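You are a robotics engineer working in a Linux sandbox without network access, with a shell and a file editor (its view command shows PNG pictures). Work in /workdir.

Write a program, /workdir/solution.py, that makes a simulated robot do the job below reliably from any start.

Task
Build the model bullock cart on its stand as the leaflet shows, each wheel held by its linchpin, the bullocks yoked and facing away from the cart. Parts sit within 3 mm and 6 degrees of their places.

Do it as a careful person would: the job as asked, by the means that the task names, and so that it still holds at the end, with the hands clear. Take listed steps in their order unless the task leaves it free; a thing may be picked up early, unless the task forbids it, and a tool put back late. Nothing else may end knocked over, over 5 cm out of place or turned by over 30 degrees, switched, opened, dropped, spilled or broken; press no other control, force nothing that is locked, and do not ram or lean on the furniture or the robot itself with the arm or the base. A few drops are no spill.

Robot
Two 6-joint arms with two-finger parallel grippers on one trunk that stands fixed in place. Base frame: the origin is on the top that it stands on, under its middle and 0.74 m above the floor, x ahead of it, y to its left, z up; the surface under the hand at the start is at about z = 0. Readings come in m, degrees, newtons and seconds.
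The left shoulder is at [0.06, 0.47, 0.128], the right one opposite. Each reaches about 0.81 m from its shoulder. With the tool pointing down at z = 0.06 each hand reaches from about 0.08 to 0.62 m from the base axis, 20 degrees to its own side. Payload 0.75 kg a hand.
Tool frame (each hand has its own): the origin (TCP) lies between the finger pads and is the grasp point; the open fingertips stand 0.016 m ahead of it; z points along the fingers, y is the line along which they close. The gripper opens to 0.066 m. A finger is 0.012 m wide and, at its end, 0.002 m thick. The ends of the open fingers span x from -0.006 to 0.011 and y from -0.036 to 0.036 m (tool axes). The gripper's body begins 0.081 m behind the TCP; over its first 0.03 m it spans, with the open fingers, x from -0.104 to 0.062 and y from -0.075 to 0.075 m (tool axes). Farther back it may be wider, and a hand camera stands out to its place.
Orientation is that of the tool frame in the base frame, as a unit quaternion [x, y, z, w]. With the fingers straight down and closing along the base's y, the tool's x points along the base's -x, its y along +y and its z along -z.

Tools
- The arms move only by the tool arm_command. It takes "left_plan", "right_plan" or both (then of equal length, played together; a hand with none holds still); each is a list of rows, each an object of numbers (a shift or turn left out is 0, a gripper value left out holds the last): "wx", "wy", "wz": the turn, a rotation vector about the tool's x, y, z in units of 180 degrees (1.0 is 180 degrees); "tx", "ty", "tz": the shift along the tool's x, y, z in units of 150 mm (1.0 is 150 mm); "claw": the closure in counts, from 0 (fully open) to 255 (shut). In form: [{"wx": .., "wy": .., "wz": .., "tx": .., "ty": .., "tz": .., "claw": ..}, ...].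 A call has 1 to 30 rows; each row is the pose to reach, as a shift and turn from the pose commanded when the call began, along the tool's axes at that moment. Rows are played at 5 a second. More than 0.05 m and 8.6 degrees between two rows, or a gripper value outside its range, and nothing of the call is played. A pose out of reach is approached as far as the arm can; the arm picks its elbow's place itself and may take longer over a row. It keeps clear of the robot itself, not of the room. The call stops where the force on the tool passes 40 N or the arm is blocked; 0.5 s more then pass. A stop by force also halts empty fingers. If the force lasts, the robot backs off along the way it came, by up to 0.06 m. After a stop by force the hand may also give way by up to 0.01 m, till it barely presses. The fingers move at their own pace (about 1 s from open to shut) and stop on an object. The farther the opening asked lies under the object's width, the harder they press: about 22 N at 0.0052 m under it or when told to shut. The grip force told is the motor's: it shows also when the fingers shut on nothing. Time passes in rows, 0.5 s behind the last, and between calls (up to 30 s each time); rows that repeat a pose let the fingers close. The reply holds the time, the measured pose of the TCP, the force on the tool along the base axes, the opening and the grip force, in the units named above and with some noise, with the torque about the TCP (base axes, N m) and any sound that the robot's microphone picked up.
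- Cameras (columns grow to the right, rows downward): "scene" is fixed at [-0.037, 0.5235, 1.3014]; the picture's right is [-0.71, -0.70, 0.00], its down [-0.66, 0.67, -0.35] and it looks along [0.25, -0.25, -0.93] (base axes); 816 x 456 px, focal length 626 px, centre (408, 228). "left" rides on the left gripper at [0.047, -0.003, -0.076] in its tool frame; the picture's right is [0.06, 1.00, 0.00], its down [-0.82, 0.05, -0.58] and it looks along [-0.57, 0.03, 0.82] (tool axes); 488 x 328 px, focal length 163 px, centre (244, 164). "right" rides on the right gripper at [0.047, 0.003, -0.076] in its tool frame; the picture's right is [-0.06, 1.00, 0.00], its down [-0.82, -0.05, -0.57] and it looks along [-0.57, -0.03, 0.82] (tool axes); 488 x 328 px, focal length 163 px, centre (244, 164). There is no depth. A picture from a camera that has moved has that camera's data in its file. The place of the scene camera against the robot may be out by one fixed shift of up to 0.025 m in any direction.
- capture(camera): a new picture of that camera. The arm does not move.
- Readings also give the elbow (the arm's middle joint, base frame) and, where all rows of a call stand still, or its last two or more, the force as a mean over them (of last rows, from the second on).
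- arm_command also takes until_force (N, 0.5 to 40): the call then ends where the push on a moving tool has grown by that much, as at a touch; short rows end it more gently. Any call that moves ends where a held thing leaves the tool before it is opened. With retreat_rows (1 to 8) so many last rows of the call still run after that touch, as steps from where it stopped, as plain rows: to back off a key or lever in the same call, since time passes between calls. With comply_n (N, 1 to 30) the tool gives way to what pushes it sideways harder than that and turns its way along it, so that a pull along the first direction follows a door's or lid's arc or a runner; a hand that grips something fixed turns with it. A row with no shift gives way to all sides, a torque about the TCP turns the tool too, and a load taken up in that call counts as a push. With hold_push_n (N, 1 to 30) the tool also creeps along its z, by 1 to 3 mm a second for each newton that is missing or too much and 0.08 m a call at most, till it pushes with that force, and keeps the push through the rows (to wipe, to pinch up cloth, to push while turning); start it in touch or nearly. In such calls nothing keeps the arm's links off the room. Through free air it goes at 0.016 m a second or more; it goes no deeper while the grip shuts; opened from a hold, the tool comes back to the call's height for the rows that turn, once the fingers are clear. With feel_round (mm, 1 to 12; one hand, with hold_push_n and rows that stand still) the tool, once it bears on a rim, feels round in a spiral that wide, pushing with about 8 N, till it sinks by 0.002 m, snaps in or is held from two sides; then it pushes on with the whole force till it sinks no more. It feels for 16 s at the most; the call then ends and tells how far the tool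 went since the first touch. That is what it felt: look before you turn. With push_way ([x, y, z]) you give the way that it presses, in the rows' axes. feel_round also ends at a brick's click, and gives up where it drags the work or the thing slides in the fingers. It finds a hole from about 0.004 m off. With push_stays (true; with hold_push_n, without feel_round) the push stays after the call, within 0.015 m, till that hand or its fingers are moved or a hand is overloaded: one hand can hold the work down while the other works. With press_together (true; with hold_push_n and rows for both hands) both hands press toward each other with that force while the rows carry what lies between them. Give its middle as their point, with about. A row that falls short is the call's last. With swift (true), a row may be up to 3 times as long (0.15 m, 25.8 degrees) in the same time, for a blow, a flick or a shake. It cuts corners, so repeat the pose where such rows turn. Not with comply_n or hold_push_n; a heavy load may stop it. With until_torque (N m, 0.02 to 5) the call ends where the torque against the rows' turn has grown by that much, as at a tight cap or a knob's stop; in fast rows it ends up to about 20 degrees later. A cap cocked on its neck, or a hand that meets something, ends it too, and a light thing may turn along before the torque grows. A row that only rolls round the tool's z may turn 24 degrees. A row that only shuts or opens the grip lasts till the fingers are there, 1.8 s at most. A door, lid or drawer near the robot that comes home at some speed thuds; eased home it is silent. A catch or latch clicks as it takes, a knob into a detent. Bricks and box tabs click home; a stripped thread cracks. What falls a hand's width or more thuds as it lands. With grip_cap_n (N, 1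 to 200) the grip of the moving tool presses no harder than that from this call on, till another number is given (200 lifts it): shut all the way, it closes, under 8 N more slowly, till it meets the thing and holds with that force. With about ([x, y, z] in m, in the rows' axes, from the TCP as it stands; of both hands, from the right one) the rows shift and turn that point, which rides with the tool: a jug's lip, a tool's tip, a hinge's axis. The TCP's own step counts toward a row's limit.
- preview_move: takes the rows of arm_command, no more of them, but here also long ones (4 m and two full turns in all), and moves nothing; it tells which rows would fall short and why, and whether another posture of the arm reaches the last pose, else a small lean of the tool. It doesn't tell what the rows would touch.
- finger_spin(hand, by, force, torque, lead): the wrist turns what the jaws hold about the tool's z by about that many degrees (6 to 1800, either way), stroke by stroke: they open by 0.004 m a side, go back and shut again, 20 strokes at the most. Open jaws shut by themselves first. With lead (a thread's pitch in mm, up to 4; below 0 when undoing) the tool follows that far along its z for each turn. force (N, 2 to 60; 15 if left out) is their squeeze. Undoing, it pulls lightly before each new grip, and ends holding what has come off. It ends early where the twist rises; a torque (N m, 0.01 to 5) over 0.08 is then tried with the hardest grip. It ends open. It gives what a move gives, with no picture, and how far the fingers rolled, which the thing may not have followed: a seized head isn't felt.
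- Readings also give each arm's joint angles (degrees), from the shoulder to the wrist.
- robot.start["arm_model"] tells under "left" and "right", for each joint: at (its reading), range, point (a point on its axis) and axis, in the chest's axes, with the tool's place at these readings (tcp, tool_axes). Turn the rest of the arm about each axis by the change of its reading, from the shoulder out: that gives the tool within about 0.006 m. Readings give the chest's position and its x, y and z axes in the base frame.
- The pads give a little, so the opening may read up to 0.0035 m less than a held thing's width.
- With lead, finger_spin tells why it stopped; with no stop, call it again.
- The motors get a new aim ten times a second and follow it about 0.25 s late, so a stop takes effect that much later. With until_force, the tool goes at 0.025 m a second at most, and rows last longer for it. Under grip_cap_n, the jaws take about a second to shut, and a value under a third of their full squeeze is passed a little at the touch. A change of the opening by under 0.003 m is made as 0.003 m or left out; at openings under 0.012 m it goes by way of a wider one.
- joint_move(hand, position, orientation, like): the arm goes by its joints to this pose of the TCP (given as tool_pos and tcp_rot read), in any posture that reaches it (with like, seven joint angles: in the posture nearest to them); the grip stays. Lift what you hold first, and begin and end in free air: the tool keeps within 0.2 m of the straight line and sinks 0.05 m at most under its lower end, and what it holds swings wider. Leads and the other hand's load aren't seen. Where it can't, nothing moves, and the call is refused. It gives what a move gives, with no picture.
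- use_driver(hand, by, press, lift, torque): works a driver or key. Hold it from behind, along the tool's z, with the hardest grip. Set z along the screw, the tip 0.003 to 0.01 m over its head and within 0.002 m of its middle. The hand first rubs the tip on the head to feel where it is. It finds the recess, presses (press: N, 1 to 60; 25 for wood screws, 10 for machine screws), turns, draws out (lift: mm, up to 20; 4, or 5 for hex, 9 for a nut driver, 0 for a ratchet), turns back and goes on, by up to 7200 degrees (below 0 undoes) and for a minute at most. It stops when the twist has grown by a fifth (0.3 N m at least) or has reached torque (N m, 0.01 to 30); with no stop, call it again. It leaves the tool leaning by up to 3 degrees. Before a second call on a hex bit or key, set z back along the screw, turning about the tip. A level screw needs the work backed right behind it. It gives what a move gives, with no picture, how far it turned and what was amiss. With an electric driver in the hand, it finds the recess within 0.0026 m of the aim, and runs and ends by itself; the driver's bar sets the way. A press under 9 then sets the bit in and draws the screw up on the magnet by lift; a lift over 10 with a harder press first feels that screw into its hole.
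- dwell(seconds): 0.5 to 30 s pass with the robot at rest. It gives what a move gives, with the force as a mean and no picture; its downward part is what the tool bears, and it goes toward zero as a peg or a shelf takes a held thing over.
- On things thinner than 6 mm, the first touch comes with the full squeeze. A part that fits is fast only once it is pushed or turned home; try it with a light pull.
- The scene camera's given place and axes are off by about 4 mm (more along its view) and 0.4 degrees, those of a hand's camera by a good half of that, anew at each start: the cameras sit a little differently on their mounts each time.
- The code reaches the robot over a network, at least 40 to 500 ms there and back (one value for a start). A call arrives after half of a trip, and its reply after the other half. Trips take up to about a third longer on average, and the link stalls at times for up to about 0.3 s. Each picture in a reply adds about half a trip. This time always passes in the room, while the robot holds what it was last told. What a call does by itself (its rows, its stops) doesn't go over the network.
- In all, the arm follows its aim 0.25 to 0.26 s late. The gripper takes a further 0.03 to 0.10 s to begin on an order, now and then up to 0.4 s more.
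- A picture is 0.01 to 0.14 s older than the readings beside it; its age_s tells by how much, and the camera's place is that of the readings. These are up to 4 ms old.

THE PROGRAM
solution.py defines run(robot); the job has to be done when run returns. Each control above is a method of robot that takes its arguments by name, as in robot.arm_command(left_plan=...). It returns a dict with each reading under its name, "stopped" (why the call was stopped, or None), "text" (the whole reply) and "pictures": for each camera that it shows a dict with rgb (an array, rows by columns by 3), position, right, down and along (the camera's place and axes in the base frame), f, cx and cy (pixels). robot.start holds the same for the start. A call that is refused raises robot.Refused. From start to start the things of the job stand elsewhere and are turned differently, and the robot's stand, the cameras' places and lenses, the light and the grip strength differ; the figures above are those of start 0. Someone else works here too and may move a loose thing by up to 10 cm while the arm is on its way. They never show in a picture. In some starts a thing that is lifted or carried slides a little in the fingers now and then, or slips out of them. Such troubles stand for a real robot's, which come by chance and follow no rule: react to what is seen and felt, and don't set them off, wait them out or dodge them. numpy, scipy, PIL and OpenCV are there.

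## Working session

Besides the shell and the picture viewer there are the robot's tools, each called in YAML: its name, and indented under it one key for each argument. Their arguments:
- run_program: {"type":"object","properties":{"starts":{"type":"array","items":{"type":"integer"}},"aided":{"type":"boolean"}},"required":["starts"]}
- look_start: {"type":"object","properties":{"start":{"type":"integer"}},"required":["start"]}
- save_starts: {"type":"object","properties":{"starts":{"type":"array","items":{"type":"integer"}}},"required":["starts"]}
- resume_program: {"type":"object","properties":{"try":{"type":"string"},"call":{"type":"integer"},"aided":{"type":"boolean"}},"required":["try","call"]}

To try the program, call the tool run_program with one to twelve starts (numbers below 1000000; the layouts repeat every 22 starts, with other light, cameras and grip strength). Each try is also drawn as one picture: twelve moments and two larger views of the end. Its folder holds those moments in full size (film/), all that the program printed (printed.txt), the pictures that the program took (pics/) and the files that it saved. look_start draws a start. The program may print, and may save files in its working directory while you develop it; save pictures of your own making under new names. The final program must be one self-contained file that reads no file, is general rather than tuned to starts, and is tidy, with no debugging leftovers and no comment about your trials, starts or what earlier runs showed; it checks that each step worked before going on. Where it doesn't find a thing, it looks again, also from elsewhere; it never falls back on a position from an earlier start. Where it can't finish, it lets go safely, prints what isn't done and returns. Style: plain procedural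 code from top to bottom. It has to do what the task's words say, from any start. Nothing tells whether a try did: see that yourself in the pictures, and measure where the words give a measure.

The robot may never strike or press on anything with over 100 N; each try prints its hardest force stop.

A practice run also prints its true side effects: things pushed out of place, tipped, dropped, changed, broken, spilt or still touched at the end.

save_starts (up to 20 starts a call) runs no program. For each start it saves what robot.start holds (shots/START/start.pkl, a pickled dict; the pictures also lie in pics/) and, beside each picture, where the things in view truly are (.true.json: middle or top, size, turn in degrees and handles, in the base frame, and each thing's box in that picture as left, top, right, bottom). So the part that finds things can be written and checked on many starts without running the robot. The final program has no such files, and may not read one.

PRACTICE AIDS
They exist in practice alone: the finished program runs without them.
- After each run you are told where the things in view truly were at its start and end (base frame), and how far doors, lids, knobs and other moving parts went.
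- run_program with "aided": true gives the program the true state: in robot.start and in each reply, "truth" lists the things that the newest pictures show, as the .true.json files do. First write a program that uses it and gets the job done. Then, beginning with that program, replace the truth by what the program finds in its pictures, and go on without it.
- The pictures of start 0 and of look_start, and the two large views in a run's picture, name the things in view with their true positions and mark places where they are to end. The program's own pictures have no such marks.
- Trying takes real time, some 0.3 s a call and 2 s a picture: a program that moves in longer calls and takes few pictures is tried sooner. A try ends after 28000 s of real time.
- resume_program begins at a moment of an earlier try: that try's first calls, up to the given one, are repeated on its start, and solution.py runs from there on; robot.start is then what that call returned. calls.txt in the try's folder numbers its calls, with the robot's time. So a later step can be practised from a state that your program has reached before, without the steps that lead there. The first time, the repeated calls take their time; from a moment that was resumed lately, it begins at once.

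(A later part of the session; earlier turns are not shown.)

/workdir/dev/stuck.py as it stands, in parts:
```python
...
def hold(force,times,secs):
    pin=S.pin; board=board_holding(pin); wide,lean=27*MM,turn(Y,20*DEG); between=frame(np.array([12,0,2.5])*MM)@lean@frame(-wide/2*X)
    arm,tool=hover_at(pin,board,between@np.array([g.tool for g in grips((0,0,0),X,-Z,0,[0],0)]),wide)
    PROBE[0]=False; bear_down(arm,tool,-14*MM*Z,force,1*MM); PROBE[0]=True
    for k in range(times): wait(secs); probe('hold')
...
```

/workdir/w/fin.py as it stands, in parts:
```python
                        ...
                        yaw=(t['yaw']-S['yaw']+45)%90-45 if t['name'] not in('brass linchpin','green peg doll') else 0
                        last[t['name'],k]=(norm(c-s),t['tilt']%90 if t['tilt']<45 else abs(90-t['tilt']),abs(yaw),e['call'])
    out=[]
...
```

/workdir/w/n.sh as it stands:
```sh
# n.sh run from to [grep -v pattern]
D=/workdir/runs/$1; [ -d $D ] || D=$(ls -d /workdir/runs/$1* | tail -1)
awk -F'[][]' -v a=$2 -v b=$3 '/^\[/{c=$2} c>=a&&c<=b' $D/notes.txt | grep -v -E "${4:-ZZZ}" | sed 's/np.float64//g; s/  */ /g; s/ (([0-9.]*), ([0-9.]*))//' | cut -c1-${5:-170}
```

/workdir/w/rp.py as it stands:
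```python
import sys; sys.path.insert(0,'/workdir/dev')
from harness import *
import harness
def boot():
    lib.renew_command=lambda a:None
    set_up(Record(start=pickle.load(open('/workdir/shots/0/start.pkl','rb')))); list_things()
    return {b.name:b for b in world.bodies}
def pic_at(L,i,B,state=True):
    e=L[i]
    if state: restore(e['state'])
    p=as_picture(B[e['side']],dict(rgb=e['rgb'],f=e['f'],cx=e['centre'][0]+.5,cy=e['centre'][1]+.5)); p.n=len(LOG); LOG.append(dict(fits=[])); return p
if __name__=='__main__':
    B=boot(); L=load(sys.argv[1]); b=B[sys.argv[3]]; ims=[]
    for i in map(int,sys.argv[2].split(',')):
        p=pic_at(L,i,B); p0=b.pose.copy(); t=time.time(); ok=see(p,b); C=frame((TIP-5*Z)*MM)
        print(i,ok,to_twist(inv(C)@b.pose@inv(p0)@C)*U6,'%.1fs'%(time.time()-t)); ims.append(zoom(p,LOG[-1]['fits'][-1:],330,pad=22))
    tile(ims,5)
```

run_program:
  starts: [88,89,90,92,93,95,96,102,105,109,97,108]
  aided: true

```text
start 88: the program ran to its end; ended at 1523 s after 786 calls; force stops 0; side effects: none; picture: runs/106_start88/film.png
truly, at the start (base frame, m): cart stand middle [0.328, 0.199, 0.04], turned -86.0 degrees; cart wheel middle [0.405, 0.525, 0.044], turned 0.0 degrees; brass linchpin middle [0.191, 0.578, 0.006], turned 168.0 degrees; cart side rail middle [0.416, -0.087, 0.026], turned -91.0 degrees; cart wheel middle [0.405, 0.45, 0.044], turned 0.0 degrees; brass linchpin middle [0.265, 0.47, 0.023], turned -90.0 degrees; cart side rail middle [0.415, -0.142, 0.026], turned -91.0 degrees; white toy bullock middle [0.394, 0.37, 0.047], turned -90.0 degrees; black toy bullock middle [0.417, -0.027, 0.047], turned -91.0 degrees; cart bed middle [0.354, 0.04, 0.035], turned -91.0 degrees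; cart yoke middle [0.266, -0.088, 0.027], turned -91.0 degrees; green peg doll middle [0.183, 0.403, 0.021], turned -133.0 degrees; cart body board middle [0.347, -0.04, 0.011], turned -91.0 degrees; cart leaflet middle [0.607, 0.179, 0.133], turned -91.0 degrees; green cloth middle [0.388, -0.278, 0.024], its own corners [[0.387, -0.268, 0.001], [0.304, -0.326, 0.002], [0.439, -0.246, 0.033], [0.515, -0.295, 0.001]], 17% lying open; cart wheel board middle [0.345, 0.45, 0.007], turned -90.0 degrees
truly, at the end (base frame, m): cart stand middle [0.328, 0.199, 0.04], turned -86.0 degrees; cart wheel middle [0.39, 0.248, 0.057], turned -176.0 degrees; brass linchpin middle [0.388, 0.263, 0.068], turned -28.0 degrees; cart side rail middle [0.404, 0.182, 0.094], turned 94.0 degrees; cart wheel middle [0.396, 0.159, 0.057], turned 4.0 degrees; brass linchpin middle [0.397, 0.144, 0.068], turned -178.0 degrees; cart side rail middle [0.401, 0.226, 0.094], turned 94.0 degrees; white toy bullock middle [0.244, 0.225, 0.051], turned -86.0 degrees; black toy bullock middle [0.248, 0.162, 0.051], turned -86.0 degrees; cart bed middle [0.337, 0.199, 0.081], turned -86.0 degrees; cart yoke middle [0.231, 0.191, 0.085], turned 94.0 degrees; green peg doll middle [0.342, 0.2, 0.093], turned 90.0 degrees; yellow plug middle [0.259, -0.434, 0.02], turned -90.0 degrees; yellow plug middle [0.259, -0.392, 0.02], turned -90.0 degrees; green plug middle [0.259, -0.476, 0.02], turned -90.0 degrees; green plug middle [0.259, -0.518, 0.02], turned -90.0 degrees
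[693] miss yoke 12.05
The cart is built.

start 89: the program ran to its end; ended at 1904 s after 1033 calls; force stops 0; side effects: none; picture: runs/106_start89/film.png
truly, at the start (base frame, m): cart stand middle [0.306, 0.19, 0.04], turned -95.0 degrees; cart wheel middle [0.405, 0.525, 0.044], turned 0.0 degrees; brass linchpin middle [0.215, 0.528, 0.023], turned -164.0 degrees; cart side rail middle [0.396, -0.107, 0.026], turned -94.0 degrees; cart wheel middle [0.405, 0.45, 0.044], turned 0.0 degrees; brass linchpin middle [0.194, 0.403, 0.006], turned -180.0 degrees; cart side rail middle [0.392, -0.162, 0.026], turned -94.0 degrees; white toy bullock middle [0.394, 0.37, 0.047], turned -90.0 degrees; black toy bullock middle [0.399, -0.047, 0.047], turned -94.0 degrees; cart bed middle [0.339, 0.022, 0.035], turned -94.0 degrees; cart yoke middle [0.246, -0.102, 0.027], turned -94.0 degrees; green peg doll middle [0.219, 0.594, 0.021], turned -124.0 degrees; cart body board middle [0.329, -0.057, 0.011], turned -94.0 degrees; green cloth middle [0.388, -0.278, 0.024], its own corners [[0.388, -0.267, 0.001], [0.304, -0.326, 0.002], [0.439, -0.246, 0.033], [0.515, -0.295, 0.001]], 17% lying open; cart leaflet middle [0.603, 0.222, 0.133], turned -92.0 degrees; yellow plug middle [0.259, -0.392, 0.02], turned -90.0 degrees
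truly, at the end (base frame, m): cart stand middle [0.306, 0.19, 0.04], turned -95.0 degrees; cart wheel middle [0.375, 0.228, 0.057], turned 175.0 degrees; cart side rail middle [0.379, 0.161, 0.094], turned 85.0 degrees; cart wheel middle [0.367, 0.14, 0.057], turned 175.0 degrees; brass linchpin middle [0.366, 0.125, 0.068], turned -85.0 degrees; cart side rail middle [0.383, 0.206, 0.094], turned -95.0 degrees; white toy bullock middle [0.227, 0.229, 0.051], turned -95.0 degrees; black toy bullock middle [0.221, 0.165, 0.051], turned -95.0 degrees; cart bed middle [0.316, 0.189, 0.081], turned -95.0 degrees; cart yoke middle [0.209, 0.198, 0.085], turned 85.0 degrees; green peg doll middle [0.321, 0.189, 0.093], turned -60.0 degrees; yellow plug middle [0.259, -0.434, 0.02], turned -90.0 degrees; yellow plug middle [0.259, -0.392, 0.02], turned -90.0 degrees; green plug middle [0.259, -0.476, 0.02], turned -90.0 degrees; green plug middle [0.259, -0.518, 0.02], turned -90.0 degrees; cart wheel board middle [0.344, 0.447, 0.007], turned -95.0 degrees
[272] the left linchpin has shifted in the fingers
[345] looking for right linchpin
[401] looking for right linchpin
[469] looking for right linchpin
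[519] miss right linchpin 11.70
[529] the right linchpin has shifted in the fingers
The cart is built.

start 90: the program ran to its end; ended at 1668 s after 878 calls; force stops 0; side effects: none; picture: runs/106_start90/film.png
truly, at the start (base frame, m): cart stand middle [0.316, 0.206, 0.04], turned -85.0 degrees; cart wheel middle [0.405, 0.525, 0.044], turned 0.0 degrees; brass linchpin middle [0.209, 0.56, 0.02], turned -42.0 degrees; cart side rail middle [0.411, -0.116, 0.026], turned -89.0 degrees; cart wheel middle [0.405, 0.45, 0.044], turned 0.0 degrees; cart side rail middle [0.412, -0.171, 0.026], turned -89.0 degrees; white toy bullock middle [0.394, 0.37, 0.047], turned -90.0 degrees; black toy bullock middle [0.41, -0.056, 0.047], turned -89.0 degrees; cart bed middle [0.344, 0.008, 0.035], turned -89.0 degrees; cart yoke middle [0.261, -0.124, 0.027], turned -89.0 degrees; green peg doll middle [0.233, 0.616, 0.021], turned 3.0 degrees; cart body board middle [0.34, -0.072, 0.011], turned -89.0 degrees; cart leaflet middle [0.605, 0.2, 0.133], turned -90.0 degrees; green cloth middle [0.388, -0.278, 0.024], its own corners [[0.387, -0.268, 0.001], [0.304, -0.326, 0.002], [0.439, -0.246, 0.033], [0.515, -0.295, 0.001]], 17% lying open; cart wheel board middle [0.345, 0.45, 0.007], turned -90.0 degrees; yellow plug middle [0.259, -0.392, 0.02], turned -90.0 degrees
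truly, at the end (base frame, m): cart stand middle [0.316, 0.206, 0.04], turned -85.0 degrees; cart wheel middle [0.384, 0.168, 0.057], turned -175.0 degrees; brass linchpin middle [0.375, 0.272, 0.068], turned 165.0 degrees; cart side rail middle [0.389, 0.235, 0.094], turned 94.0 degrees; cart wheel middle [0.377, 0.256, 0.057], turned 5.0 degrees; brass linchpin middle [0.386, 0.152, 0.068], turned 134.0 degrees; cart side rail middle [0.393, 0.191, 0.094], turned 95.0 degrees; white toy bullock middle [0.231, 0.231, 0.051], turned -85.0 degrees; black toy bullock middle [0.237, 0.167, 0.051], turned -85.0 degrees; cart bed middle [0.326, 0.207, 0.081], turned -85.0 degrees; cart yoke middle [0.22, 0.198, 0.085], turned -85.0 degrees; green peg doll middle [0.331, 0.208, 0.093], turned 128.0 degrees; yellow plug middle [0.259, -0.434, 0.02], turned -90.0 degrees; yellow plug middle [0.259, -0.392, 0.02], turned -90.0 degrees; green plug middle [0.259, -0.476, 0.02], turned -90.0 degrees; green plug middle [0.259, -0.518, 0.02], turned -90.0 degrees
The cart is built.

start 92: the program ran to its end; ended at 1797 s after 948 calls; force stops 0; side effects: none; picture: runs/106_start92/film.png
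truly, at the start (base frame, m): cart stand middle [0.344, 0.19, 0.04], turned -95.0 degrees; cart wheel middle [0.405, 0.525, 0.044], turned 0.0 degrees; brass linchpin middle [0.292, 0.599, 0.006], turned 34.0 degrees; cart side rail middle [0.409, -0.106, 0.026], turned -88.0 degrees; cart wheel middle [0.405, 0.45, 0.044], turned 0.0 degrees; brass linchpin middle [0.191, 0.495, 0.006], turned 173.0 degrees; cart side rail middle [0.411, -0.161, 0.026], turned -88.0 degrees; white toy bullock middle [0.394, 0.37, 0.047], turned -90.0 degrees; black toy bullock middle [0.407, -0.046, 0.047], turned -88.0 degrees; cart bed middle [0.34, 0.017, 0.035], turned -88.0 degrees; cart yoke middle [0.26, -0.115, 0.027], turned -88.0 degrees; green peg doll middle [0.194, 0.544, 0.021], turned 98.0 degrees; cart body board middle [0.338, -0.063, 0.011], turned -88.0 degrees; green cloth middle [0.388, -0.278, 0.024], its own corners [[0.388, -0.267, 0.001], [0.304, -0.326, 0.002], [0.439, -0.246, 0.033], [0.515, -0.295, 0.001]], 17% lying open; cart leaflet middle [0.607, 0.204, 0.133], turned -91.0 degrees; yellow plug middle [0.259, -0.392, 0.02], turned -90.0 degrees
truly, at the end (base frame, m): cart stand middle [0.344, 0.19, 0.04], turned -95.0 degrees; cart side rail middle [0.421, 0.206, 0.094], turned 86.0 degrees; cart wheel middle [0.405, 0.141, 0.057], turned -5.0 degrees; cart side rail middle [0.417, 0.162, 0.094], turned 85.0 degrees; white toy bullock middle [0.264, 0.229, 0.051], turned -94.0 degrees; black toy bullock middle [0.259, 0.165, 0.051], turned -95.0 degrees; cart bed middle [0.353, 0.189, 0.081], turned -95.0 degrees; cart yoke middle [0.248, 0.197, 0.085], turned -93.0 degrees; green peg doll middle [0.358, 0.188, 0.093], turned -103.0 degrees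; yellow plug middle [0.259, -0.434, 0.02], turned -90.0 degrees; yellow plug middle [0.259, -0.392, 0.02], turned -90.0 degrees; green plug middle [0.259, -0.476, 0.02], turned -90.0 degrees; green plug middle [0.259, -0.518, 0.02], turned -90.0 degrees; cart wheel board middle [0.355, 0.451, 0.007], turned -90.0 degrees; yellow lead middle [0.381, -0.413, 0.016]; narrow lead board middle [0.355, -0.455, 0.007], turned -90.0 degrees
[120] miss right wheel 34.96
[403] the part has slipped out of the left hand
[403] looking for white bullock
[862] miss yoke 12.79
The cart is built.

start 93: the program ran to its end; ended at 1966 s after 1039 calls; force stops 1, the hardest at 40 N; side effects: none; picture: runs/106_start93/film.png
truly, at the start (base frame, m): cart stand middle [0.335, 0.167, 0.04], turned -88.0 degrees; cart wheel middle [0.405, 0.475, 0.044], turned 0.0 degrees; brass linchpin middle [0.247, 0.536, 0.006], turned -101.0 degrees; cart side rail middle [0.365, -0.139, 0.026], turned -79.0 degrees; cart wheel middle [0.405, 0.4, 0.044], turned 0.0 degrees; cart side rail middle [0.375, -0.193, 0.026], turned -79.0 degrees; white toy bullock middle [0.394, 0.32, 0.047], turned -90.0 degrees; black toy bullock middle [0.353, -0.081, 0.047], turned -79.0 degrees; cart bed middle [0.277, -0.029, 0.035], turned -79.0 degrees; cart yoke middle [0.218, -0.172, 0.027], turned -79.0 degrees; green peg doll middle [0.39, 0.543, 0.021], turned 131.0 degrees; cart body board middle [0.287, -0.108, 0.011], turned -79.0 degrees; cart leaflet middle [0.601, 0.112, 0.133], turned -90.0 degrees; green cloth middle [0.388, -0.328, 0.024], its own corners [[0.387, -0.318, 0.001], [0.304, -0.376, 0.002], [0.439, -0.296, 0.033], [0.515, -0.345, 0.001]], 17%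 lying open; cart wheel board middle [0.345, 0.4, 0.007], turned -90.0 degrees; yellow plug middle [0.259, -0.442, 0.02], turned -90.0 degrees
truly, at the end (base frame, m): cart stand middle [0.335, 0.167, 0.04], turned -88.0 degrees; cart wheel middle [0.399, 0.214, 0.057], turned 2.0 degrees; brass linchpin middle [0.398, 0.229, 0.068], turned 80.0 degrees; cart side rail middle [0.41, 0.191, 0.094], turned 91.0 degrees; cart wheel middle [0.402, 0.125, 0.057], turned -178.0 degrees; brass linchpin middle [0.401, 0.11, 0.068], turned 91.0 degrees; cart side rail middle [0.411, 0.148, 0.094], turned -89.0 degrees; white toy bullock middle [0.251, 0.197, 0.051], turned -88.0 degrees; black toy bullock middle [0.254, 0.132, 0.051], turned -88.0 degrees; cart bed middle [0.345, 0.168, 0.081], turned -89.0 degrees; cart yoke middle [0.238, 0.165, 0.085], turned -88.0 degrees; green peg doll middle [0.35, 0.168, 0.093], turned -117.0 degrees; yellow plug middle [0.259, -0.442, 0.02], turned -90.0 degrees; yellow plug middle [0.259, -0.484, 0.02], turned -90.0 degrees; green plug middle [0.259, -0.526, 0.02], turned -90.0 degrees; yellow lead middle [0.381, -0.463, 0.016]
[334] the left arm was stopped near its goal
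[436] miss right linchpin 12.99
[446] the right linchpin has shifted in the fingers
[548] pin leans
[955] miss yoke 13.83
The cart is built.

start 95: the program ran to its end; ended at 1786 s after 833 calls; force stops 0; side effects: none; picture: runs/106_start95/film.png
truly, at the start (base frame, m): cart stand middle [0.315, 0.193, 0.04], turned -89.0 degrees; cart wheel middle [0.405, 0.525, 0.044], turned 0.0 degrees; cart side rail middle [0.409, -0.102, 0.026], turned -86.0 degrees; cart wheel middle [0.405, 0.45, 0.044], turned 0.0 degrees; brass linchpin middle [0.265, 0.47, 0.023], turned -90.0 degrees; cart side rail middle [0.412, -0.157, 0.026], turned -86.0 degrees; white toy bullock middle [0.394, 0.37, 0.047], turned -90.0 degrees; black toy bullock middle [0.404, -0.042, 0.047], turned -86.0 degrees; cart bed middle [0.335, 0.018, 0.035], turned -86.0 degrees; cart yoke middle [0.259, -0.117, 0.027], turned -86.0 degrees; green peg doll middle [0.295, 0.631, 0.021], turned -43.0 degrees; cart body board middle [0.336, -0.062, 0.011], turned -86.0 degrees; green cloth middle [0.388, -0.278, 0.024], its own corners [[0.388, -0.267, 0.001], [0.304, -0.326, 0.002], [0.439, -0.246, 0.033], [0.515, -0.295, 0.001]], 17% lying open; cart leaflet middle [0.601, 0.168, 0.133], turned -89.0 degrees; cart wheel board middle [0.345, 0.45, 0.007], turned -90.0 degrees; yellow plug middle [0.259, -0.392, 0.02], turned -90.0 degrees
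truly, at the end (base frame, m): cart stand middle [0.315, 0.193, 0.04], turned -89.0 degrees; cart wheel middle [0.38, 0.238, 0.057], turned -179.0 degrees; cart side rail middle [0.391, 0.217, 0.094], turned 91.0 degrees; white toy bullock middle [0.232, 0.225, 0.051], turned -89.0 degrees; black toy bullock middle [0.234, 0.16, 0.051], turned -89.0 degrees; cart bed middle [0.326, 0.194, 0.081], turned -89.0 degrees; cart yoke middle [0.219, 0.193, 0.085], turned 90.0 degrees; yellow plug middle [0.259, -0.434, 0.02], turned -90.0 degrees; yellow plug middle [0.259, -0.392, 0.02], turned -90.0 degrees; green plug middle [0.259, -0.476, 0.02], turned -90.0 degrees; green plug middle [0.259, -0.518, 0.02], turned -90.0 degrees; cart wheel board middle [0.345, 0.45, 0.007], turned -90.0 degrees; narrow lead board middle [0.355, -0.455, 0.007], turned -90.0 degrees; yellow lead middle [0.381, -0.413, 0.016]; green lead middle [0.381, -0.497, 0.016]; green cloth middle [0.388, -0.278, 0.024], its own corners [[0.388, -0.267, 0.001], [0.304, -0.326, 0.002], [0.439, -0.246, 0.033], [0.515, -0.295, 0.001]], 17% lying open
The cart is built.

start 96: the program ran to its end; ended at 1642 s after 858 calls; force stops 0; side effects: none; picture: runs/106_start96/film.png
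truly, at the start (base frame, m): cart stand middle [0.313, 0.203, 0.04], turned -95.0 degrees; cart wheel middle [0.397, 0.523, 0.044], turned 1.0 degrees; brass linchpin middle [0.31, 0.524, 0.02], turned -15.0 degrees; cart side rail middle [0.4, -0.089, 0.026], turned -84.0 degrees; cart wheel middle [0.399, 0.448, 0.044], turned 1.0 degrees; brass linchpin middle [0.258, 0.465, 0.023], turned -89.0 degrees; cart side rail middle [0.406, -0.144, 0.026], turned -84.0 degrees; white toy bullock middle [0.39, 0.368, 0.047], turned -89.0 degrees; black toy bullock middle [0.393, -0.03, 0.047], turned -84.0 degrees; cart bed middle [0.322, 0.028, 0.035], turned -84.0 degrees; cart yoke middle [0.252, -0.11, 0.027], turned -84.0 degrees; green peg doll middle [0.382, 0.611, 0.021], turned -102.0 degrees; cart body board middle [0.326, -0.052, 0.011], turned -84.0 degrees; cart leaflet middle [0.603, 0.141, 0.133], turned -90.0 degrees; green cloth middle [0.388, -0.278, 0.024], its own corners [[0.388, -0.267, 0.001], [0.304, -0.326, 0.002], [0.439, -0.246, 0.033], [0.515, -0.295, 0.001]], 17% lying open; cart wheel board middle [0.339, 0.447, 0.007], turned -89.0 degrees
truly, at the end (base frame, m): cart stand middle [0.313, 0.203, 0.04], turned -95.0 degrees; cart wheel middle [0.382, 0.241, 0.057], turned 175.0 degrees; cart side rail middle [0.39, 0.218, 0.094], turned 84.0 degrees; brass linchpin middle [0.383, 0.256, 0.068], turned 10.0 degrees; cart side rail middle [0.386, 0.174, 0.094], turned 85.0 degrees; white toy bullock middle [0.234, 0.243, 0.051], turned -95.0 degrees; black toy bullock middle [0.228, 0.18, 0.051], turned -95.0 degrees; cart bed middle [0.323, 0.203, 0.081], turned -95.0 degrees; cart yoke middle [0.217, 0.213, 0.085], turned -95.0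 degrees; green peg doll middle [0.328, 0.203, 0.093], turned 96.0 degrees; yellow plug middle [0.259, -0.434, 0.02], turned -90.0 degrees; yellow plug middle [0.259, -0.392, 0.02], turned -90.0 degrees; green plug middle [0.259, -0.476, 0.02], turned -90.0 degrees; cart wheel board middle [0.34, 0.448, 0.007], turned -89.0 degrees; green plug middle [0.259, -0.518, 0.02], turned -90.0 degrees; yellow lead middle [0.381, -0.413, 0.016]
[138] looking for left linchpin
[192] looking for left linchpin
[268] looking for left linchpin
[301] the left linchpin has shifted in the fingers
The cart is built.

start 102: the program ran to its end; ended at 2161 s after 1097 calls; force stops 0; side effects: none; picture: runs/106_start102/film.png
truly, at the start (base frame, m): cart stand middle [0.327, 0.197, 0.04], turned -91.0 degrees; cart wheel middle [0.393, 0.521, 0.044], turned 1.0 degrees; brass linchpin middle [0.237, 0.608, 0.006], turned -137.0 degrees; cart side rail middle [0.403, -0.085, 0.026], turned -88.0 degrees; cart wheel middle [0.394, 0.446, 0.044], turned 1.0 degrees; cart side rail middle [0.405, -0.14, 0.026], turned -88.0 degrees; white toy bullock middle [0.384, 0.366, 0.047], turned -89.0 degrees; black toy bullock middle [0.401, -0.026, 0.047], turned -88.0 degrees; cart bed middle [0.333, 0.037, 0.035], turned -88.0 degrees; cart yoke middle [0.254, -0.096, 0.027], turned -88.0 degrees; green peg doll middle [0.254, 0.394, 0.025], turned -89.0 degrees; cart body board middle [0.332, -0.043, 0.011], turned -88.0 degrees; green cloth middle [0.388, -0.278, 0.024], its own corners [[0.387, -0.268, 0.001], [0.304, -0.326, 0.002], [0.439, -0.246, 0.033], [0.515, -0.295, 0.001]], 17% lying open; cart leaflet middle [0.61, 0.19, 0.133], turned -90.0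 degrees; cart wheel board middle [0.334, 0.445, 0.007], turned -89.0 degrees; yellow plug middle [0.259, -0.392, 0.02], turned -90.0 degrees
truly, at the end (base frame, m): cart stand middle [0.327, 0.197, 0.04], turned -91.0 degrees; cart wheel middle [0.392, 0.152, 0.057], turned -1.0 degrees; cart side rail middle [0.402, 0.174, 0.094], turned 89.0 degrees; cart wheel middle [0.393, 0.241, 0.057], turned 179.0 degrees; cart side rail middle [0.404, 0.217, 0.094], turned 89.0 degrees; white toy bullock middle [0.245, 0.23, 0.051], turned -91.0 degrees; black toy bullock middle [0.245, 0.165, 0.051], turned -91.0 degrees; cart bed middle [0.337, 0.196, 0.081], turned -91.0 degrees; cart yoke middle [0.231, 0.197, 0.085], turned 89.0 degrees; green peg doll middle [0.342, 0.196, 0.093], turned 115.0 degrees; yellow plug middle [0.259, -0.434, 0.02], turned -90.0 degrees; yellow plug middle [0.259, -0.392, 0.02], turned -90.0 degrees; green plug middle [0.259, -0.476, 0.02], turned -90.0 degrees; green plug middle [0.259, -0.518, 0.02], turned -90.0 degrees; cart wheel board middle [0.336, 0.448, 0.007], turned -91.0 degrees; narrow lead board middle [0.355, -0.455, 0.007], turned -90.0 degrees
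[148] looking for left linchpin
[195] looking for left linchpin
[239] looking for left linchpin
[274] looking for left linchpin
[311] the left linchpin has shifted in the fingers
[409] miss left linchpin 12.00
[485] the right linchpin has shifted in the fingers
[882] the bed is not where it was
[1022] miss yoke 12.82
The cart is built.

start 105: the program ran to its end; ended at 1594 s after 856 calls; force stops 0; side effects: none; picture: runs/106_start105/film.png
truly, at the start (base frame, m): cart stand middle [0.333, 0.206, 0.04], turned -90.0 degrees; cart wheel middle [0.373, 0.515, 0.044], turned -3.0 degrees; brass linchpin middle [0.206, 0.532, 0.02], turned -178.0 degrees; cart side rail middle [0.4, -0.084, 0.026], turned -93.0 degrees; cart wheel middle [0.369, 0.44, 0.044], turned -3.0 degrees; brass linchpin middle [0.245, 0.397, 0.02], turned 134.0 degrees; cart side rail middle [0.397, -0.139, 0.026], turned -93.0 degrees; white toy bullock middle [0.354, 0.361, 0.047], turned -93.0 degrees; black toy bullock middle [0.402, -0.024, 0.047], turned -93.0 degrees; cart bed middle [0.341, 0.045, 0.035], turned -93.0 degrees; cart yoke middle [0.25, -0.08, 0.027], turned -93.0 degrees; green peg doll middle [0.363, 0.65, 0.021], turned -80.0 degrees; cart body board middle [0.332, -0.035, 0.011], turned -93.0 degrees; green cloth middle [0.388, -0.278, 0.024], its own corners [[0.388, -0.267, 0.001], [0.304, -0.326, 0.002], [0.439, -0.246, 0.033], [0.515, -0.295, 0.001]], 17% lying open; cart leaflet middle [0.603, 0.253, 0.133], turned -89.0 degrees; cart wheel board middle [0.309, 0.444, 0.007], turned -94.0 degrees
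truly, at the end (base frame, m): cart stand middle [0.333, 0.206, 0.04], turned -90.0 degrees; cart side rail middle [0.408, 0.184, 0.094], turned -90.0 degrees; cart wheel middle [0.397, 0.252, 0.057], turned -180.0 degrees; brass linchpin middle [0.397, 0.266, 0.068], turned -148.0 degrees; cart side rail middle [0.408, 0.228, 0.094], turned 90.0 degrees; white toy bullock middle [0.25, 0.238, 0.051], turned -90.0 degrees; black toy bullock middle [0.25, 0.174, 0.051], turned -90.0 degrees; cart bed middle [0.343, 0.206, 0.081], turned -90.0 degrees; cart yoke middle [0.236, 0.205, 0.085], turned -90.0 degrees; green peg doll middle [0.347, 0.206, 0.093], turned 46.0 degrees; yellow plug middle [0.259, -0.434, 0.02], turned -90.0 degrees; yellow plug middle [0.259, -0.392, 0.02], turned -90.0 degrees; green plug middle [0.259, -0.476, 0.02], turned -90.0 degrees; cart wheel board middle [0.31, 0.436, 0.007], turned -97.0 degrees; green plug middle [0.259, -0.518, 0.02], turned -90.0 degrees; narrow lead board middle [0.355, -0.455, 0.007], turned -90.0 degrees
[149] looking for left linchpin
[202] looking for left linchpin
[278] looking for left linchpin
[324] miss left linchpin 11.36
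[729] miss doll 7.32
The cart is built.

start 109: the program ran to its end; ended at 3663 s after 1875 calls; force stops 0; side effects: none; picture: runs/106_start109/film.png
truly, at the start (base frame, m): cart stand middle [0.306, 0.183, 0.04], turned -90.0 degrees; cart wheel middle [0.405, 0.525, 0.044], turned 0.0 degrees; brass linchpin middle [0.221, 0.52, 0.02], turned 51.0 degrees; cart side rail middle [0.377, -0.121, 0.026], turned -92.0 degrees; cart wheel middle [0.405, 0.45, 0.044], turned 0.0 degrees; brass linchpin middle [0.193, 0.476, 0.006], turned -12.0 degrees; cart side rail middle [0.374, -0.176, 0.026], turned -92.0 degrees; white toy bullock middle [0.394, 0.37, 0.047], turned -90.0 degrees; black toy bullock middle [0.378, -0.062, 0.047], turned -92.0 degrees; cart bed middle [0.316, 0.006, 0.035], turned -92.0 degrees; cart yoke middle [0.227, -0.12, 0.027], turned -92.0 degrees; green peg doll middle [0.251, 0.627, 0.021], turned -111.0 degrees; cart body board middle [0.309, -0.074, 0.011], turned -92.0 degrees; green cloth middle [0.388, -0.278, 0.024], its own corners [[0.388, -0.267, 0.001], [0.304, -0.326, 0.002], [0.439, -0.246, 0.033], [0.515, -0.295, 0.001]], 17% lying open; cart leaflet middle [0.605, 0.209, 0.133], turned -90.0 degrees; yellow plug middle [0.259, -0.392, 0.02], turned -90.0 degrees
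truly, at the end (base frame, m): cart stand middle [0.302, 0.197, 0.04], turned -85.0 degrees; cart wheel middle [0.37, 0.158, 0.057], turned 5.0 degrees; brass linchpin middle [0.372, 0.143, 0.068], turned -165.0 degrees; cart side rail middle [0.378, 0.181, 0.094], turned 95.0 degrees; cart wheel middle [0.363, 0.248, 0.057], turned -175.0 degrees; cart side rail middle [0.375, 0.225, 0.094], turned -85.0 degrees; white toy bullock middle [0.217, 0.221, 0.051], turned -85.0 degrees; black toy bullock middle [0.223, 0.157, 0.051], turned -85.0 degrees; cart bed middle [0.311, 0.197, 0.081], turned -85.0 degrees; cart yoke middle [0.206, 0.189, 0.085], turned -85.0 degrees; green peg doll middle [0.316, 0.198, 0.093], turned -18.0 degrees; yellow plug middle [0.259, -0.434, 0.02], turned -90.0 degrees; yellow plug middle [0.259, -0.392, 0.02], turned -90.0 degrees; green plug middle [0.259, -0.476, 0.02], turned -90.0 degrees; green plug middle [0.259, -0.518, 0.02], turned -90.0 degrees; narrow lead board middle [0.355, -0.455, 0.007], turned -90.0 degrees
[141] looking for left linchpin
[185] looking for left linchpin
[227] looking for left linchpin
[269] looking for left linchpin
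[315] looking for left linchpin
[358] looking for left linchpin
[402] looking for left linchpin
[444] looking for left linchpin
[488] looking for left linchpin
[532] looking for left linchpin
[577] looking for left linchpin
[621] looking for left linchpin
[668] looking for left linchpin
[741] looking for left linchpin
[789] miss left linchpin 11.33
[793] the left linchpin has shifted in the fingers
[972] miss right linchpin 20.39
[979] something is in the way of the left hand
[979] no way to seat the right linchpin
[979] no way to seat the right linchpin
[998] looking for right linchpin
[1009] the right linchpin is not where it was
[1013] looking for right linchpin
[1098] miss right linchpin 12.51
[1131] the right linchpin is not in its place
[1143] the right linchpin is not where it was
[1303] something is in the way of the left hand
[1368] pin leans
The cart is built.

start 97: the program ran to its end; ended at 2393 s after 1247 calls; force stops 0; side effects: none; picture: runs/106_start97/film.png
truly, at the start (base frame, m): cart stand middle [0.313, 0.19, 0.04], turned -94.0 degrees; cart wheel middle [0.405, 0.525, 0.044], turned 0.0 degrees; brass linchpin middle [0.261, 0.596, 0.006], turned 63.0 degrees; cart side rail middle [0.374, -0.11, 0.026], turned -93.0 degrees; cart wheel middle [0.405, 0.45, 0.044], turned 0.0 degrees; brass linchpin middle [0.185, 0.47, 0.006], turned -142.0 degrees; cart side rail middle [0.371, -0.165, 0.026], turned -93.0 degrees; white toy bullock middle [0.394, 0.37, 0.047], turned -90.0 degrees; black toy bullock middle [0.376, -0.05, 0.047], turned -93.0 degrees; cart bed middle [0.315, 0.018, 0.035], turned -93.0 degrees; cart yoke middle [0.224, -0.107, 0.027], turned -93.0 degrees; green peg doll middle [0.265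, 0.4, 0.025], turned -90.0 degrees; cart body board middle [0.306, -0.061, 0.011], turned -93.0 degrees; green cloth middle [0.388, -0.278, 0.024], its own corners [[0.388, -0.267, 0.001], [0.304, -0.326, 0.002], [0.439, -0.246, 0.033], [0.515, -0.295, 0.001]], 17% lying open; cart leaflet middle [0.606, 0.207, 0.133], turned -89.0 degrees; yellow plug middle [0.259, -0.392, 0.02], turned -90.0 degrees
truly, at the end (base frame, m): cart stand middle [0.313, 0.19, 0.04], turned -94.0 degrees; cart wheel middle [0.375, 0.141, 0.057], turned -4.0 degrees; brass linchpin middle [0.373, 0.126, 0.068], turned -92.0 degrees; cart side rail middle [0.39, 0.206, 0.094], turned 86.0 degrees; cart wheel middle [0.381, 0.229, 0.057], turned 176.0 degrees; cart side rail middle [0.387, 0.162, 0.094], turned -94.0 degrees; white toy bullock middle [0.234, 0.228, 0.051], turned -94.0 degrees; black toy bullock middle [0.229, 0.164, 0.051], turned -94.0 degrees; cart bed middle [0.323, 0.189, 0.081], turned -94.0 degrees; cart yoke middle [0.217, 0.197, 0.085], turned -94.0 degrees; green peg doll middle [0.328, 0.188, 0.093], turned 120.0 degrees; yellow plug middle [0.259, -0.434, 0.02], turned -90.0 degrees; yellow plug middle [0.259, -0.392, 0.02], turned -90.0 degrees; green plug middle [0.259, -0.476, 0.02], turned -90.0 degrees; green plug middle [0.259, -0.518, 0.02], turned -90.0 degrees; narrow lead board middle [0.355, -0.455, 0.007], turned -90.0 degrees
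[153] the left linchpin is not where it was
[162] the left linchpin is not where it was
[171] the left linchpin is not where it was
[186] looking for left linchpin
[203] looking for left linchpin
[256] miss left linchpin 12.10
[274] miss left linchpin 16.13
[277] the left linchpin has shifted in the fingers
[384] miss left linchpin 9.97
[412] the left linchpin is not in its place
[416] looking for left linchpin
[537] miss left linchpin 11.58
[664] the left arm was stopped near its goal
[706] no way to seat the right linchpin
[706] no way to seat the right linchpin
[723] looking for right linchpin
[768] miss right linchpin 11.52
The cart is built.

start 108: the program ran to its end; ended at 2047 s after 1166 calls; force stops 1, the hardest at 40 N; side effects: none; picture: runs/106_start108/film.png
truly, at the start (base frame, m): cart stand middle [0.319, 0.184, 0.04], turned -90.0 degrees; cart wheel middle [0.405, 0.525, 0.044], turned 0.0 degrees; brass linchpin middle [0.191, 0.606, 0.006], turned -143.0 degrees; cart side rail middle [0.38, -0.121, 0.026], turned -90.0 degrees; cart wheel middle [0.405, 0.45, 0.044], turned 0.0 degrees; brass linchpin middle [0.183, 0.457, 0.006], turned -155.0 degrees; cart side rail middle [0.38, -0.176, 0.026], turned -90.0 degrees; white toy bullock middle [0.394, 0.37, 0.047], turned -90.0 degrees; black toy bullock middle [0.379, -0.061, 0.047], turned -90.0 degrees; cart bed middle [0.314, 0.004, 0.035], turned -90.0 degrees; cart yoke middle [0.23, -0.126, 0.027], turned -90.0 degrees; green peg doll middle [0.265, 0.4, 0.025], turned -90.0 degrees; cart leaflet middle [0.597, 0.261, 0.133], turned -90.0 degrees; cart body board middle [0.31, -0.076, 0.011], turned -90.0 degrees; cart wheel board middle [0.345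, 0.45, 0.007], turned -90.0 degrees; green cloth middle [0.388, -0.278, 0.024], its own corners [[0.387, -0.268, 0.001], [0.304, -0.326, 0.002], [0.439, -0.246, 0.033], [0.515, -0.295, 0.001]], 17% lying open
truly, at the end (base frame, m): cart stand middle [0.319, 0.184, 0.04], turned -90.0 degrees; cart wheel middle [0.384, 0.139, 0.057], turned 180.0 degrees; cart side rail middle [0.394, 0.162, 0.094], turned 90.0 degrees; cart wheel middle [0.384, 0.228, 0.057], turned 180.0 degrees; white toy bullock middle [0.236, 0.217, 0.051], turned -90.0 degrees; black toy bullock middle [0.236, 0.152, 0.051], turned -90.0 degrees; cart bed middle [0.328, 0.184, 0.081], turned -90.0 degrees; cart yoke middle [0.222, 0.184, 0.085], turned 91.0 degrees; yellow plug middle [0.259, -0.434, 0.02], turned -90.0 degrees; yellow plug middle [0.259, -0.392, 0.02], turned -90.0 degrees; green plug middle [0.259, -0.476, 0.02], turned -90.0 degrees; green plug middle [0.259, -0.518, 0.02], turned -90.0 degrees; narrow lead board middle [0.355, -0.455, 0.007], turned -90.0 degrees; yellow lead middle [0.381, -0.413, 0.016]; cart wheel board middle [0.367, 0.449, 0.007], turned -90.0 degrees; green lead middle [0.381, -0.497, 0.016]
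[164] the left arm was stopped near its goal
[356] something is in the way of the left hand
[377] something is in the way of the left hand
[399] something is in the way of the left hand
[436] something is in the way of the left hand
[455] something is in the way of the left hand
[472] something is in the way of the left hand
The cart is built.
```

```bash
cd /workdir && export OMP_NUM_THREADS=1; sed -i "s/t\['tilt'\]%90 if t\['tilt'\]<45 else abs(90-t\['tilt'\])/abs((t['tilt']+45)%90-45)/" w/fin.py; python3 w/fin.py 106; for s in 93 108; do grep -n "!!" runs/106_start$s/notes.txt | cut -c1-260; done; grep -h "END real" runs/106_*/notes.txt
```

```text
106_start102 whee 1.1/0/0 whee 0.8/0/0 linc 1.6/2/0 linc 0.5/4/0 bull 0.7/0/0 bull 1.5/0/0 bed 1.0/0/0 rail 0.7/0/0 rail 1.8/0/0 doll 1.3/0/0 yoke 2.3/0/0
106_start105 whee 1.6/0/0 whee 1.9/0/0 linc 2.3/3/0 linc 1.1/2/0 bull 1.0/0/0 bull 1.0/0/0 bed 0.5/0/0 rail 0.5/0/0 rail 0.5/0/0 doll 0.0/0/0 yoke 1.2/0/0
106_start108 whee 0.7/0/0 whee 0.7/0/0 linc 0.5/4/0 linc 0.5/4/0 bull 1.4/0/0 bull 1.0/0/0 bed 0.5/0/0 rail 0.5/0/0 rail 1.1/0/0 doll 1.0/0/0 yoke 0.6/0/1
106_start109 whee 0.9/0/0 whee 1.1/0/0 linc 0.5/4/0 linc 0.8/3/0 bull 0.9/0/0 bull 1.0/0/0 bed 0.9/0/0 rail 1.0/0/0 rail 0.7/0/0 doll 0.2/0/0 yoke 1.3/0/0
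106_start88 whee 0.5/0/0 whee 0.6/0/0 linc 0.6/4/0 linc 0.9/3/0 bull 0.2/0/0 bull 0.8/0/0 bed 0.8/0/0 rail 0.7/0/0 rail 0.6/0/0 doll 0.0/0/0 yoke 1.2/0/0
106_start89 whee 0.5/0/0 whee 0.9/0/0 linc 0.8/4/0 linc 1.1/4/0 bull 0.1/0/0 bull 0.6/0/0 bed 0.6/0/0 rail 0.8/0/0 rail 0.9/0/0 doll 1.1/0/0 yoke 0.6/0/0
106_start90 whee 1.0/0/0 whee 0.5/0/0 linc 0.5/4/0 linc 0.9/3/0 bull 0.6/0/0 bull 0.1/0/0 bed 0.6/0/0 rail 0.7/0/0 rail 0.8/0/1 doll 1.3/0/0 yoke 1.3/0/0
106_start92 whee 1.1/0/0 whee 0.9/0/0 linc 1.6/5/0 linc 1.1/3/0 bull 1.1/0/1 bull 0.6/0/0 bed 0.5/0/0 rail 0.7/0/0 rail 0.9/0/1 doll 0.8/0/0 yoke 1.9/0/2
106_start93 whee 0.7/0/0 whee 0.8/0/0 linc 1.4/4/0 linc 0.6/4/0 bull 1.3/0/0 bull 0.2/0/0 bed 0.8/0/1 rail 0.7/0/1 rail 1.1/0/1 doll 1.1/0/0 yoke 1.5/0/0
106_start95 whee 0.7/0/0 whee 1.1/0/0 linc 1.1/5/0 linc 1.2/4/0 bull 1.5/0/0 bull 0.6/0/0 bed 1.7/0/0 rail 1.8/0/0 rail 1.6/0/0 doll 1.0/0/0 yoke 2.3/0/1
106_start96 whee 1.0/0/0 whee 0.9/0/0 linc 1.6/4/0 linc 1.2/3/0 bull 1.0/0/0 bull 1.8/0/0 bed 1.0/0/0 rail 0.8/0/0 rail 0.7/0/1 doll 1.6/0/0 yoke 1.9/0/0
106_start97 whee 0.6/0/0 whee 1.0/0/0 linc 0.9/5/0 linc 1.1/2/0 bull 0.7/0/0 bull 0.2/0/0 bed 0.6/0/0 rail 1.2/0/0 rail 1.1/0/0 doll 1.5/0/0 yoke 1.4/0/0
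230:[332] !! arm_command stopped in row 13 (left hand): the force on the tool passed its limit at 40 N (the readings are from after the stop) (hand on the robot's body); the commanded pose is now the measured one t: 600.7 left joints allow a turn about the too
109:[162] !! arm_command stopped in row 14 (left hand): the force on the tool passed its limit at 40 N (the readings are from after the stop); the commanded pose is now the measured one t: 276.0 left joints allow a turn about the tool's z of: [250.0, -90.0] st
[1097] END real 2898 cpu 413 rss 360 MB
[856] END real 2539 cpu 382 rss 353 MB
[1165] END real 3069 cpu 602 rss 372 MB
[1875] END real 3928 cpu 644 rss 447 MB
[786] END real 2438 cpu 375 rss 348 MB
[1033] END real 2716 cpu 411 rss 357 MB
[878] END real 2620 cpu 407 rss 360 MB
[948] END real 2663 cpu 421 rss 368 MB
[1039] END real 2799 cpu 455 rss 345 MB
[831] END real 2586 cpu 392 rss 345 MB
[858] END real 2556 cpu 374 rss 351 MB
[1246] END real 3046 cpu 504 rss 375 MB
```

```bash
cd /workdir && sh w/n.sh 106_start108 128 480 "views|fit |try |inspected|lean|caged|aim |entered|shown|settle [0-1] " 150 | head -150
```

```text
[128] pic56 l right wheel n140 s1.00 m0.65 e2.3 x1 
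[129] pic57 r right wheel n154 s0.90 m0.72 e3.5 x1 
[129] released True [-0.34 1.04 0.23] 0.21
[129] CHECKPOINT 129 right wheel done real 1398
[134] pic58 l left linchpin n79 s0.78 m0.73 e2.6 x1 
[150] plan left linchpin left w 11.50 [ 0.14 -0.96 -0.23] 100 7.87 1 [ 0.03 -0.27 -0.96]
[153] pic59 l left linchpin n75 s0.83 m0.78 e2.8 x1 
[155] pic60 l left linchpin n78 s0.80 m0.77 e2.9 x2 
[158] pic61 l left linchpin n118 s0.93 m0.79 e3.7 x13 WIDE 
[161] pic62 l left linchpin n112 s0.85 m0.72 e3.0 x7 WIDE 
[162] !! arm_command stopped in row 14 (left hand): the force on the tool passed its limit at 40 N (the readings are from after the stop); the command
[164] the left arm was stopped near its goal
[164] CHECKPOINT 164 left linchpin real 1492
[166] pic63 l left linchpin n80 s0.83 m0.69 e2.1 x14 WIDE 
[183] plan left linchpin left w 11.50 [-0. -1. -0.] 45 10.43 2 [ 0.01 0.02 -1. ]
[186] pic64 l left linchpin n69 s0.84 m0.77 e2.7 x1 
[188] pic65 l left linchpin n79 s0.91 m0.84 e3.4 x1 
[191] pic66 l left linchpin n95 s0.93 m0.77 e3.1 x1 
[191] at grip [-0.3 0.04 -0.24 -0.13 -0.03 0.21]
[192] gap 10.60 11.50
[194] pic67 l left linchpin n64 s0.85 m0.64 e1.4 x0 
[194] lifted [-0.26 -0.32 0.51 -0.85 0.43 0.54] 10.60
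[194] CHECKPOINT 194 left linchpin real 1527
[194] held inf 8.44
[197] pic68 l left linchpin n61 s0.83 m0.54 e0.5 x0 
[199] pic69 r left linchpin n63 s0.90 m0.68 e1.3 x1 
[202] pic70 r left n75 s0.63 m0.39 e-0.7 x7 REJECT
[202] pic70 r left linchpin n83 s0.90 m0.65 e1.7 x6 
[205] pic71 r left n83 s0.61 m0.37 e-0.9 x2 REJECT
[205] pic71 r left linchpin n74 s0.78 m0.56 e0.9 x2 
[208] settle 2 0.66 [ 0.05 -0.02 -0.01 0.14 -0.02 -0.19] [ 1. 1. -1. 1. -1. 1.]
[209] pic72 r left n64 s0.52 m0.35 e-1.0 x0 REJECT
[209] pic72 r left linchpin n75 s0.70 m0.52 e0.7 x0 
[211] pic73 r left n61 s0.54 m0.38 e-0.8 x0 REJECT
[211] pic73 r left linchpin n87 s0.82 m0.55 e0.9 x1 
[211] at grip [-0.2 -0.05 -0.89 0.07 0.09 -0.21]
[212] gap 4.60 5.50
[215] pic74 l left linchpin n61 s0.86 m0.64 e1.3 x0 
[216] pic75 r left linchpin n81 s0.77 m0.51 e0.6 x1 
[216] passed [-0.76 0.46 -0.04 0.58 -0.68 -0.76] 4.60
[216] CHECKPOINT 216 left linchpin real 1562
[216] held inf 4.67
[220] pic76 r left linchpin n99 s0.85 m0.59 e1.4 x1 
[222] pic77 l left linchpin n41 s0.87 m0.75 e1.7 x0 
[225] pic78 l left linchpin n35 s0.95 m0.73 e1.3 x0 
[227] pic79 l left linchpin n38 s0.93 m0.69 e1.2 x0 
[229] pic80 l left linchpin n46 s0.94 m0.70 e1.4 x0 
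[229] at grip [ 0.55 0.17 0.64 0.28 -0.06 -0.1 ]
[230] gap 10.30 11.50
[233] pic81 r left linchpin n63 s0.97 m0.77 e2.2 x1 
[234] pic82 l left linchpin n28 s0.76 m0.56 e0.3 x2 
[234] passed [-0.66 0.81 1.18 0.71 3.48 -0.31] 10.60
[234] CHECKPOINT 234 left linchpin real 1588
[234] held 2.24 8.30
[234] seat left 2.24 [-0.01 0.32 -0.95]
[238] pic83 l left linchpin n33 s0.87 m0.60 e0.6 x1 
[240] pic84 r left linchpin n43 s0.96 m0.73 e1.5 x2 
[242] pic85 r left linchpin n65 s0.78 m0.64 e1.3 x1 
[244] pic86 r left linchpin n55 s0.72 m0.72 e1.9 x1 
[246] pic87 r left linchpin n50 s0.78 m0.64 e1.2 x1 WIDE 
[248] pic88 r left linchpin n51 s0.86 m0.61 e0.9 x0 
[252] pic89 l left linchpin n31 s0.76 m0.52 e0.1 x2 
[252] CHECKPOINT 252 standoff real 1619
[253] pic90 l left linchpin n35 s0.83 m0.54 e0.2 x0 
[256] settle 2 0.92 [ 0.14 -0.18 0.03 -0.15 -0.23 0.35] [-1. 1. 1. 1. 1. 0.]
[257] pic91 l left linchpin n39 s0.91 m0.58 e0.5 x0 
[260] settle 2 0.68 [-0.02 0.04 -0.1 0.07 -0.07 0.37] [-1. 1. 1. 1. 1. 0.]
[261] settle 3 0.73 [-0.06 -0.19 -0.05 -0.04 -0.01 0.35] [-1. 1. 1. 1. 1. 0.]
[262] settle 4 1.17 [-0.04 0.07 0.25 0.15 0.03 0.42] [-1. 1. 1. 1. 0. 0.]
[263] settle 5 0.87 [-0.04 0.01 0.15 0.03 0.06 0.35] [-1. 1. 1. 1. 0. 0.]
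[264] settle 6 0.72 [-0.09 0.17 -0.18 0.16 0.02 0.31] [-1. 1. 1. 0. 1. 0.]
[265] settle 7 0.79 [ 0.05 -0.1 0.23 -0.16 -0.06 0.43] [-1. 1. 1. 1. 0. 0.]
[266] pic92 l left linchpin n36 s0.86 m0.58 e0.5 x0 
[269] pic93 l left linchpin n37 s0.90 m0.60 e0.6 x0 
[271] pic94 l left linchpin n38 s0.93 m0.59 e0.5 x0 
[273] pic95 l left linchpin n37 s0.86 m0.55 e0.3 x0 
[275] pic96 l left linchpin n37 s0.90 m0.53 e0.2 x0 
[275] off centre 0.00
[279] pic97 l left linchpin n28 s0.85 m0.68 e0.9 x2 
[279] released True [0.1 1.34 6.83] 2.15
[281] pic98 l left linchpin n38 s0.93 m0.89 e2.4 x1 
[283] pic99 l left linchpin n39 s0.81 m0.69 e1.3 x0 
[285] pic100 l left linchpin n47 s0.96 m0.65 e1.1 x0 
[285] nudge 0 0.69 [ 0. -0.34 -0.94] False
[294] CHECKPOINT 294 left linchpin done real 1682
[296] pic104 l right linchpin n69 s0.82 m0.60 e1.2 x2 
[303] shove second board 1.03 [19.18 -0.06 -0. ] [197.48 451.74 5.14] [-0.1 0.04 -0.99] 78
[311] settle 2 0.78 [-0.21 0.16 0.11 0.07 -0.25 0.2 ] [-0. 1. 1. 1. -1. -1.]
[312] at grip [ 0.34 0.28 0.86 0.01 -0.07 0.45]
[315] shoved [361.5 450.5 6.2] tip gap 0 F [ 0 1 -7] pin [183 457 6] t90 B [356 450 7] -90
[317] CHECKPOINT 317 right linchpin real 1728
[319] pic111 l right linchpin n70 s0.79 m0.69 e2.0 x0 
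[338] plan right linchpin left w 37.00 [ 0.57 -0.82 -0.01] 16 13.38 2 [-0.51 -0.26 -0.82]
[343] pic113 l right linchpin n67 s0.79 m0.73 e2.3 x0 
[345] pic114 l right linchpin n74 s0.83 m0.75 e2.6 x1 
[348] settle 2 2.17 [-0.06 -0.35 -0.34 0.04 0.69 -0.14] [ 1. 1. 1. 1. -1. 1.]
[349] settle 3 2.40 [-0.12 -0.43 -0.35 0.09 0.75 -0.38] [ 1. 1. 1. 1. -1. 1.]
[350] settle 4 2.38 [-0.31 -0.49 -0.32 0.05 0.64 -0.27] [ 1. 1. 1. 1. -1. 1.]
[351] pic115 l right linchpin n103 s0.91 m0.70 e2.6 x0 
[354] settle 2 3.49 [-0.03 -0.37 -0.41 -0.14 1.29 -0.27] [ 1. 1. 1. 1. -1. 1.]
[355] settle 3 4.02 [ 0.1 -0.36 -0.55 -0.09 1.58 0.03] [ 1. 1. 1. 1. -1. 1.]
[356] something is in the way of the left hand
[356] CHECKPOINT 356 right linchpin real 1772
[358] pic116 l right linchpin n67 s0.80 m0.74 e2.4 x1 
[364] plan right linchpin left w 37.00 [ 0.51 -0.86 -0. ] 6 15.48 2 [-0.44 -0.26 -0.86]
[369] pic118 l right linchpin n63 s0.76 m0.74 e2.4 x2 
[372] settle 2 2.87 [-0.07 -0.07 -0.59 0.01 1.4 -0.21] [ 1. 1. 1. 0. -1. 1.]
[373] pic119 l right linchpin n73 s0.79 m0.76 e2.8 x0 
[376] settle 2 4.31 [ 0.2 -0.39 -0.53 0.04 1.74 0.01] [ 1. 1. 1. 0. -1. 1.]
[377] something is in the way of the left hand
[377] CHECKPOINT 377 right linchpin real 1801
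[379] pic120 l right linchpin n73 s0.84 m0.74 e2.4 x0 
[383] plan right linchpin left w 37.00 [ 0.51 -0.86 0. ] 4 16.31 2 [-0.45 -0.26 -0.86]
[388] shove second board -0.32 [20.51 -0.09 -0.01] [205.02 448.12 5.73] [-0.12 -0. -0.99] 78
[394] settle 2 2.82 [-0.05 0.17 -1.06 0.04 1.53 -0.12] [-0. 1. 1. 0. -1. 0.]
[398] settle 2 3.98 [-0.25 -0.49 -0.81 -0.01 1.92 -0.25] [-1. 1. 1. -1. -1. 1.]
[399] something is in the way of the left hand
[409] nudge 0 0.47 [ 0. -0.34 -0.94] False
[414] review ['right linchpin', 'white bullock', 'black bullock', 'bed', 'left rail', 'right rail', 'doll', 'yoke']
[414] CHECKPOINT 414 right linchpin real 1844
[416] pic130 l right linchpin n63 s0.88 m0.70 e1.8 x1 
[419] plan right linchpin left w 37.00 [ 0.58 -0.81 -0.03] 2 17.48 2 [-0.49 -0.33 -0.81]
[424] shove second board -0.05 [19.19 -0.06 -0.01] [205.07 452.9 5.31] [-0.2 0.06 -0.98] 78
[431] settle 2 3.26 [-0.17 0.04 -1.07 -0.04 1.6 -0.24] [-0. 1. 1. 0. -1. 0.]
[435] settle 2 3.53 [ 0.07 -0.32 -0.76 -0.03 1.8 -0.12] [-0. 1. 1. 0. -1. -1.]
[436] something is in the way of the left hand
[436] CHECKPOINT 436 right linchpin real 1878
[438] pic134 l right linchpin n67 s0.85 m0.72 e2.1 x0 
[442] plan right linchpin left w 37.00 [ 0.56 -0.83 0.06] 3 14.92 2 [-0.5 -0.23 -0.83]
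[447] pic136 l right linchpin n69 s0.85 m0.74 e2.3 x0 
[450] settle 2 2.69 [-0.03 -0.09 -0.54 -0.13 1.28 -0.04] [ 1. 1. 1. 1. -1. 1.]
[451] pic137 l right linchpin n76 s0.84 m0.72 e2.3 x1 
[454] settle 2 4.00 [-0.21 -0.44 -0.4 0.08 1.47 -0.14] [ 1. 1. 1. 1. -1. 1.]
[455] something is in the way of the left hand
[455] CHECKPOINT 455 right linchpin real 1907
[457] pic138 l right linchpin n64 s0.81 m0.73 e2.1 x0 
[459] plan right linchpin left w 37.00 [ 0.5 -0.87 0.03] 2 16.58 2 [-0.43 -0.24 -0.87]
[464] shove second board -0.34 [21.54 -0.07 -0.01] [204.86 454.91 5.67] [-0.14 0.02 -0.99] 78
[471] settle 2 3.62 [ 0.22 0.18 -1.19 0.02 1.53 -0.31] [-1. 1. 1. 0. -1. 0.]
[472] something is in the way of the left hand
```

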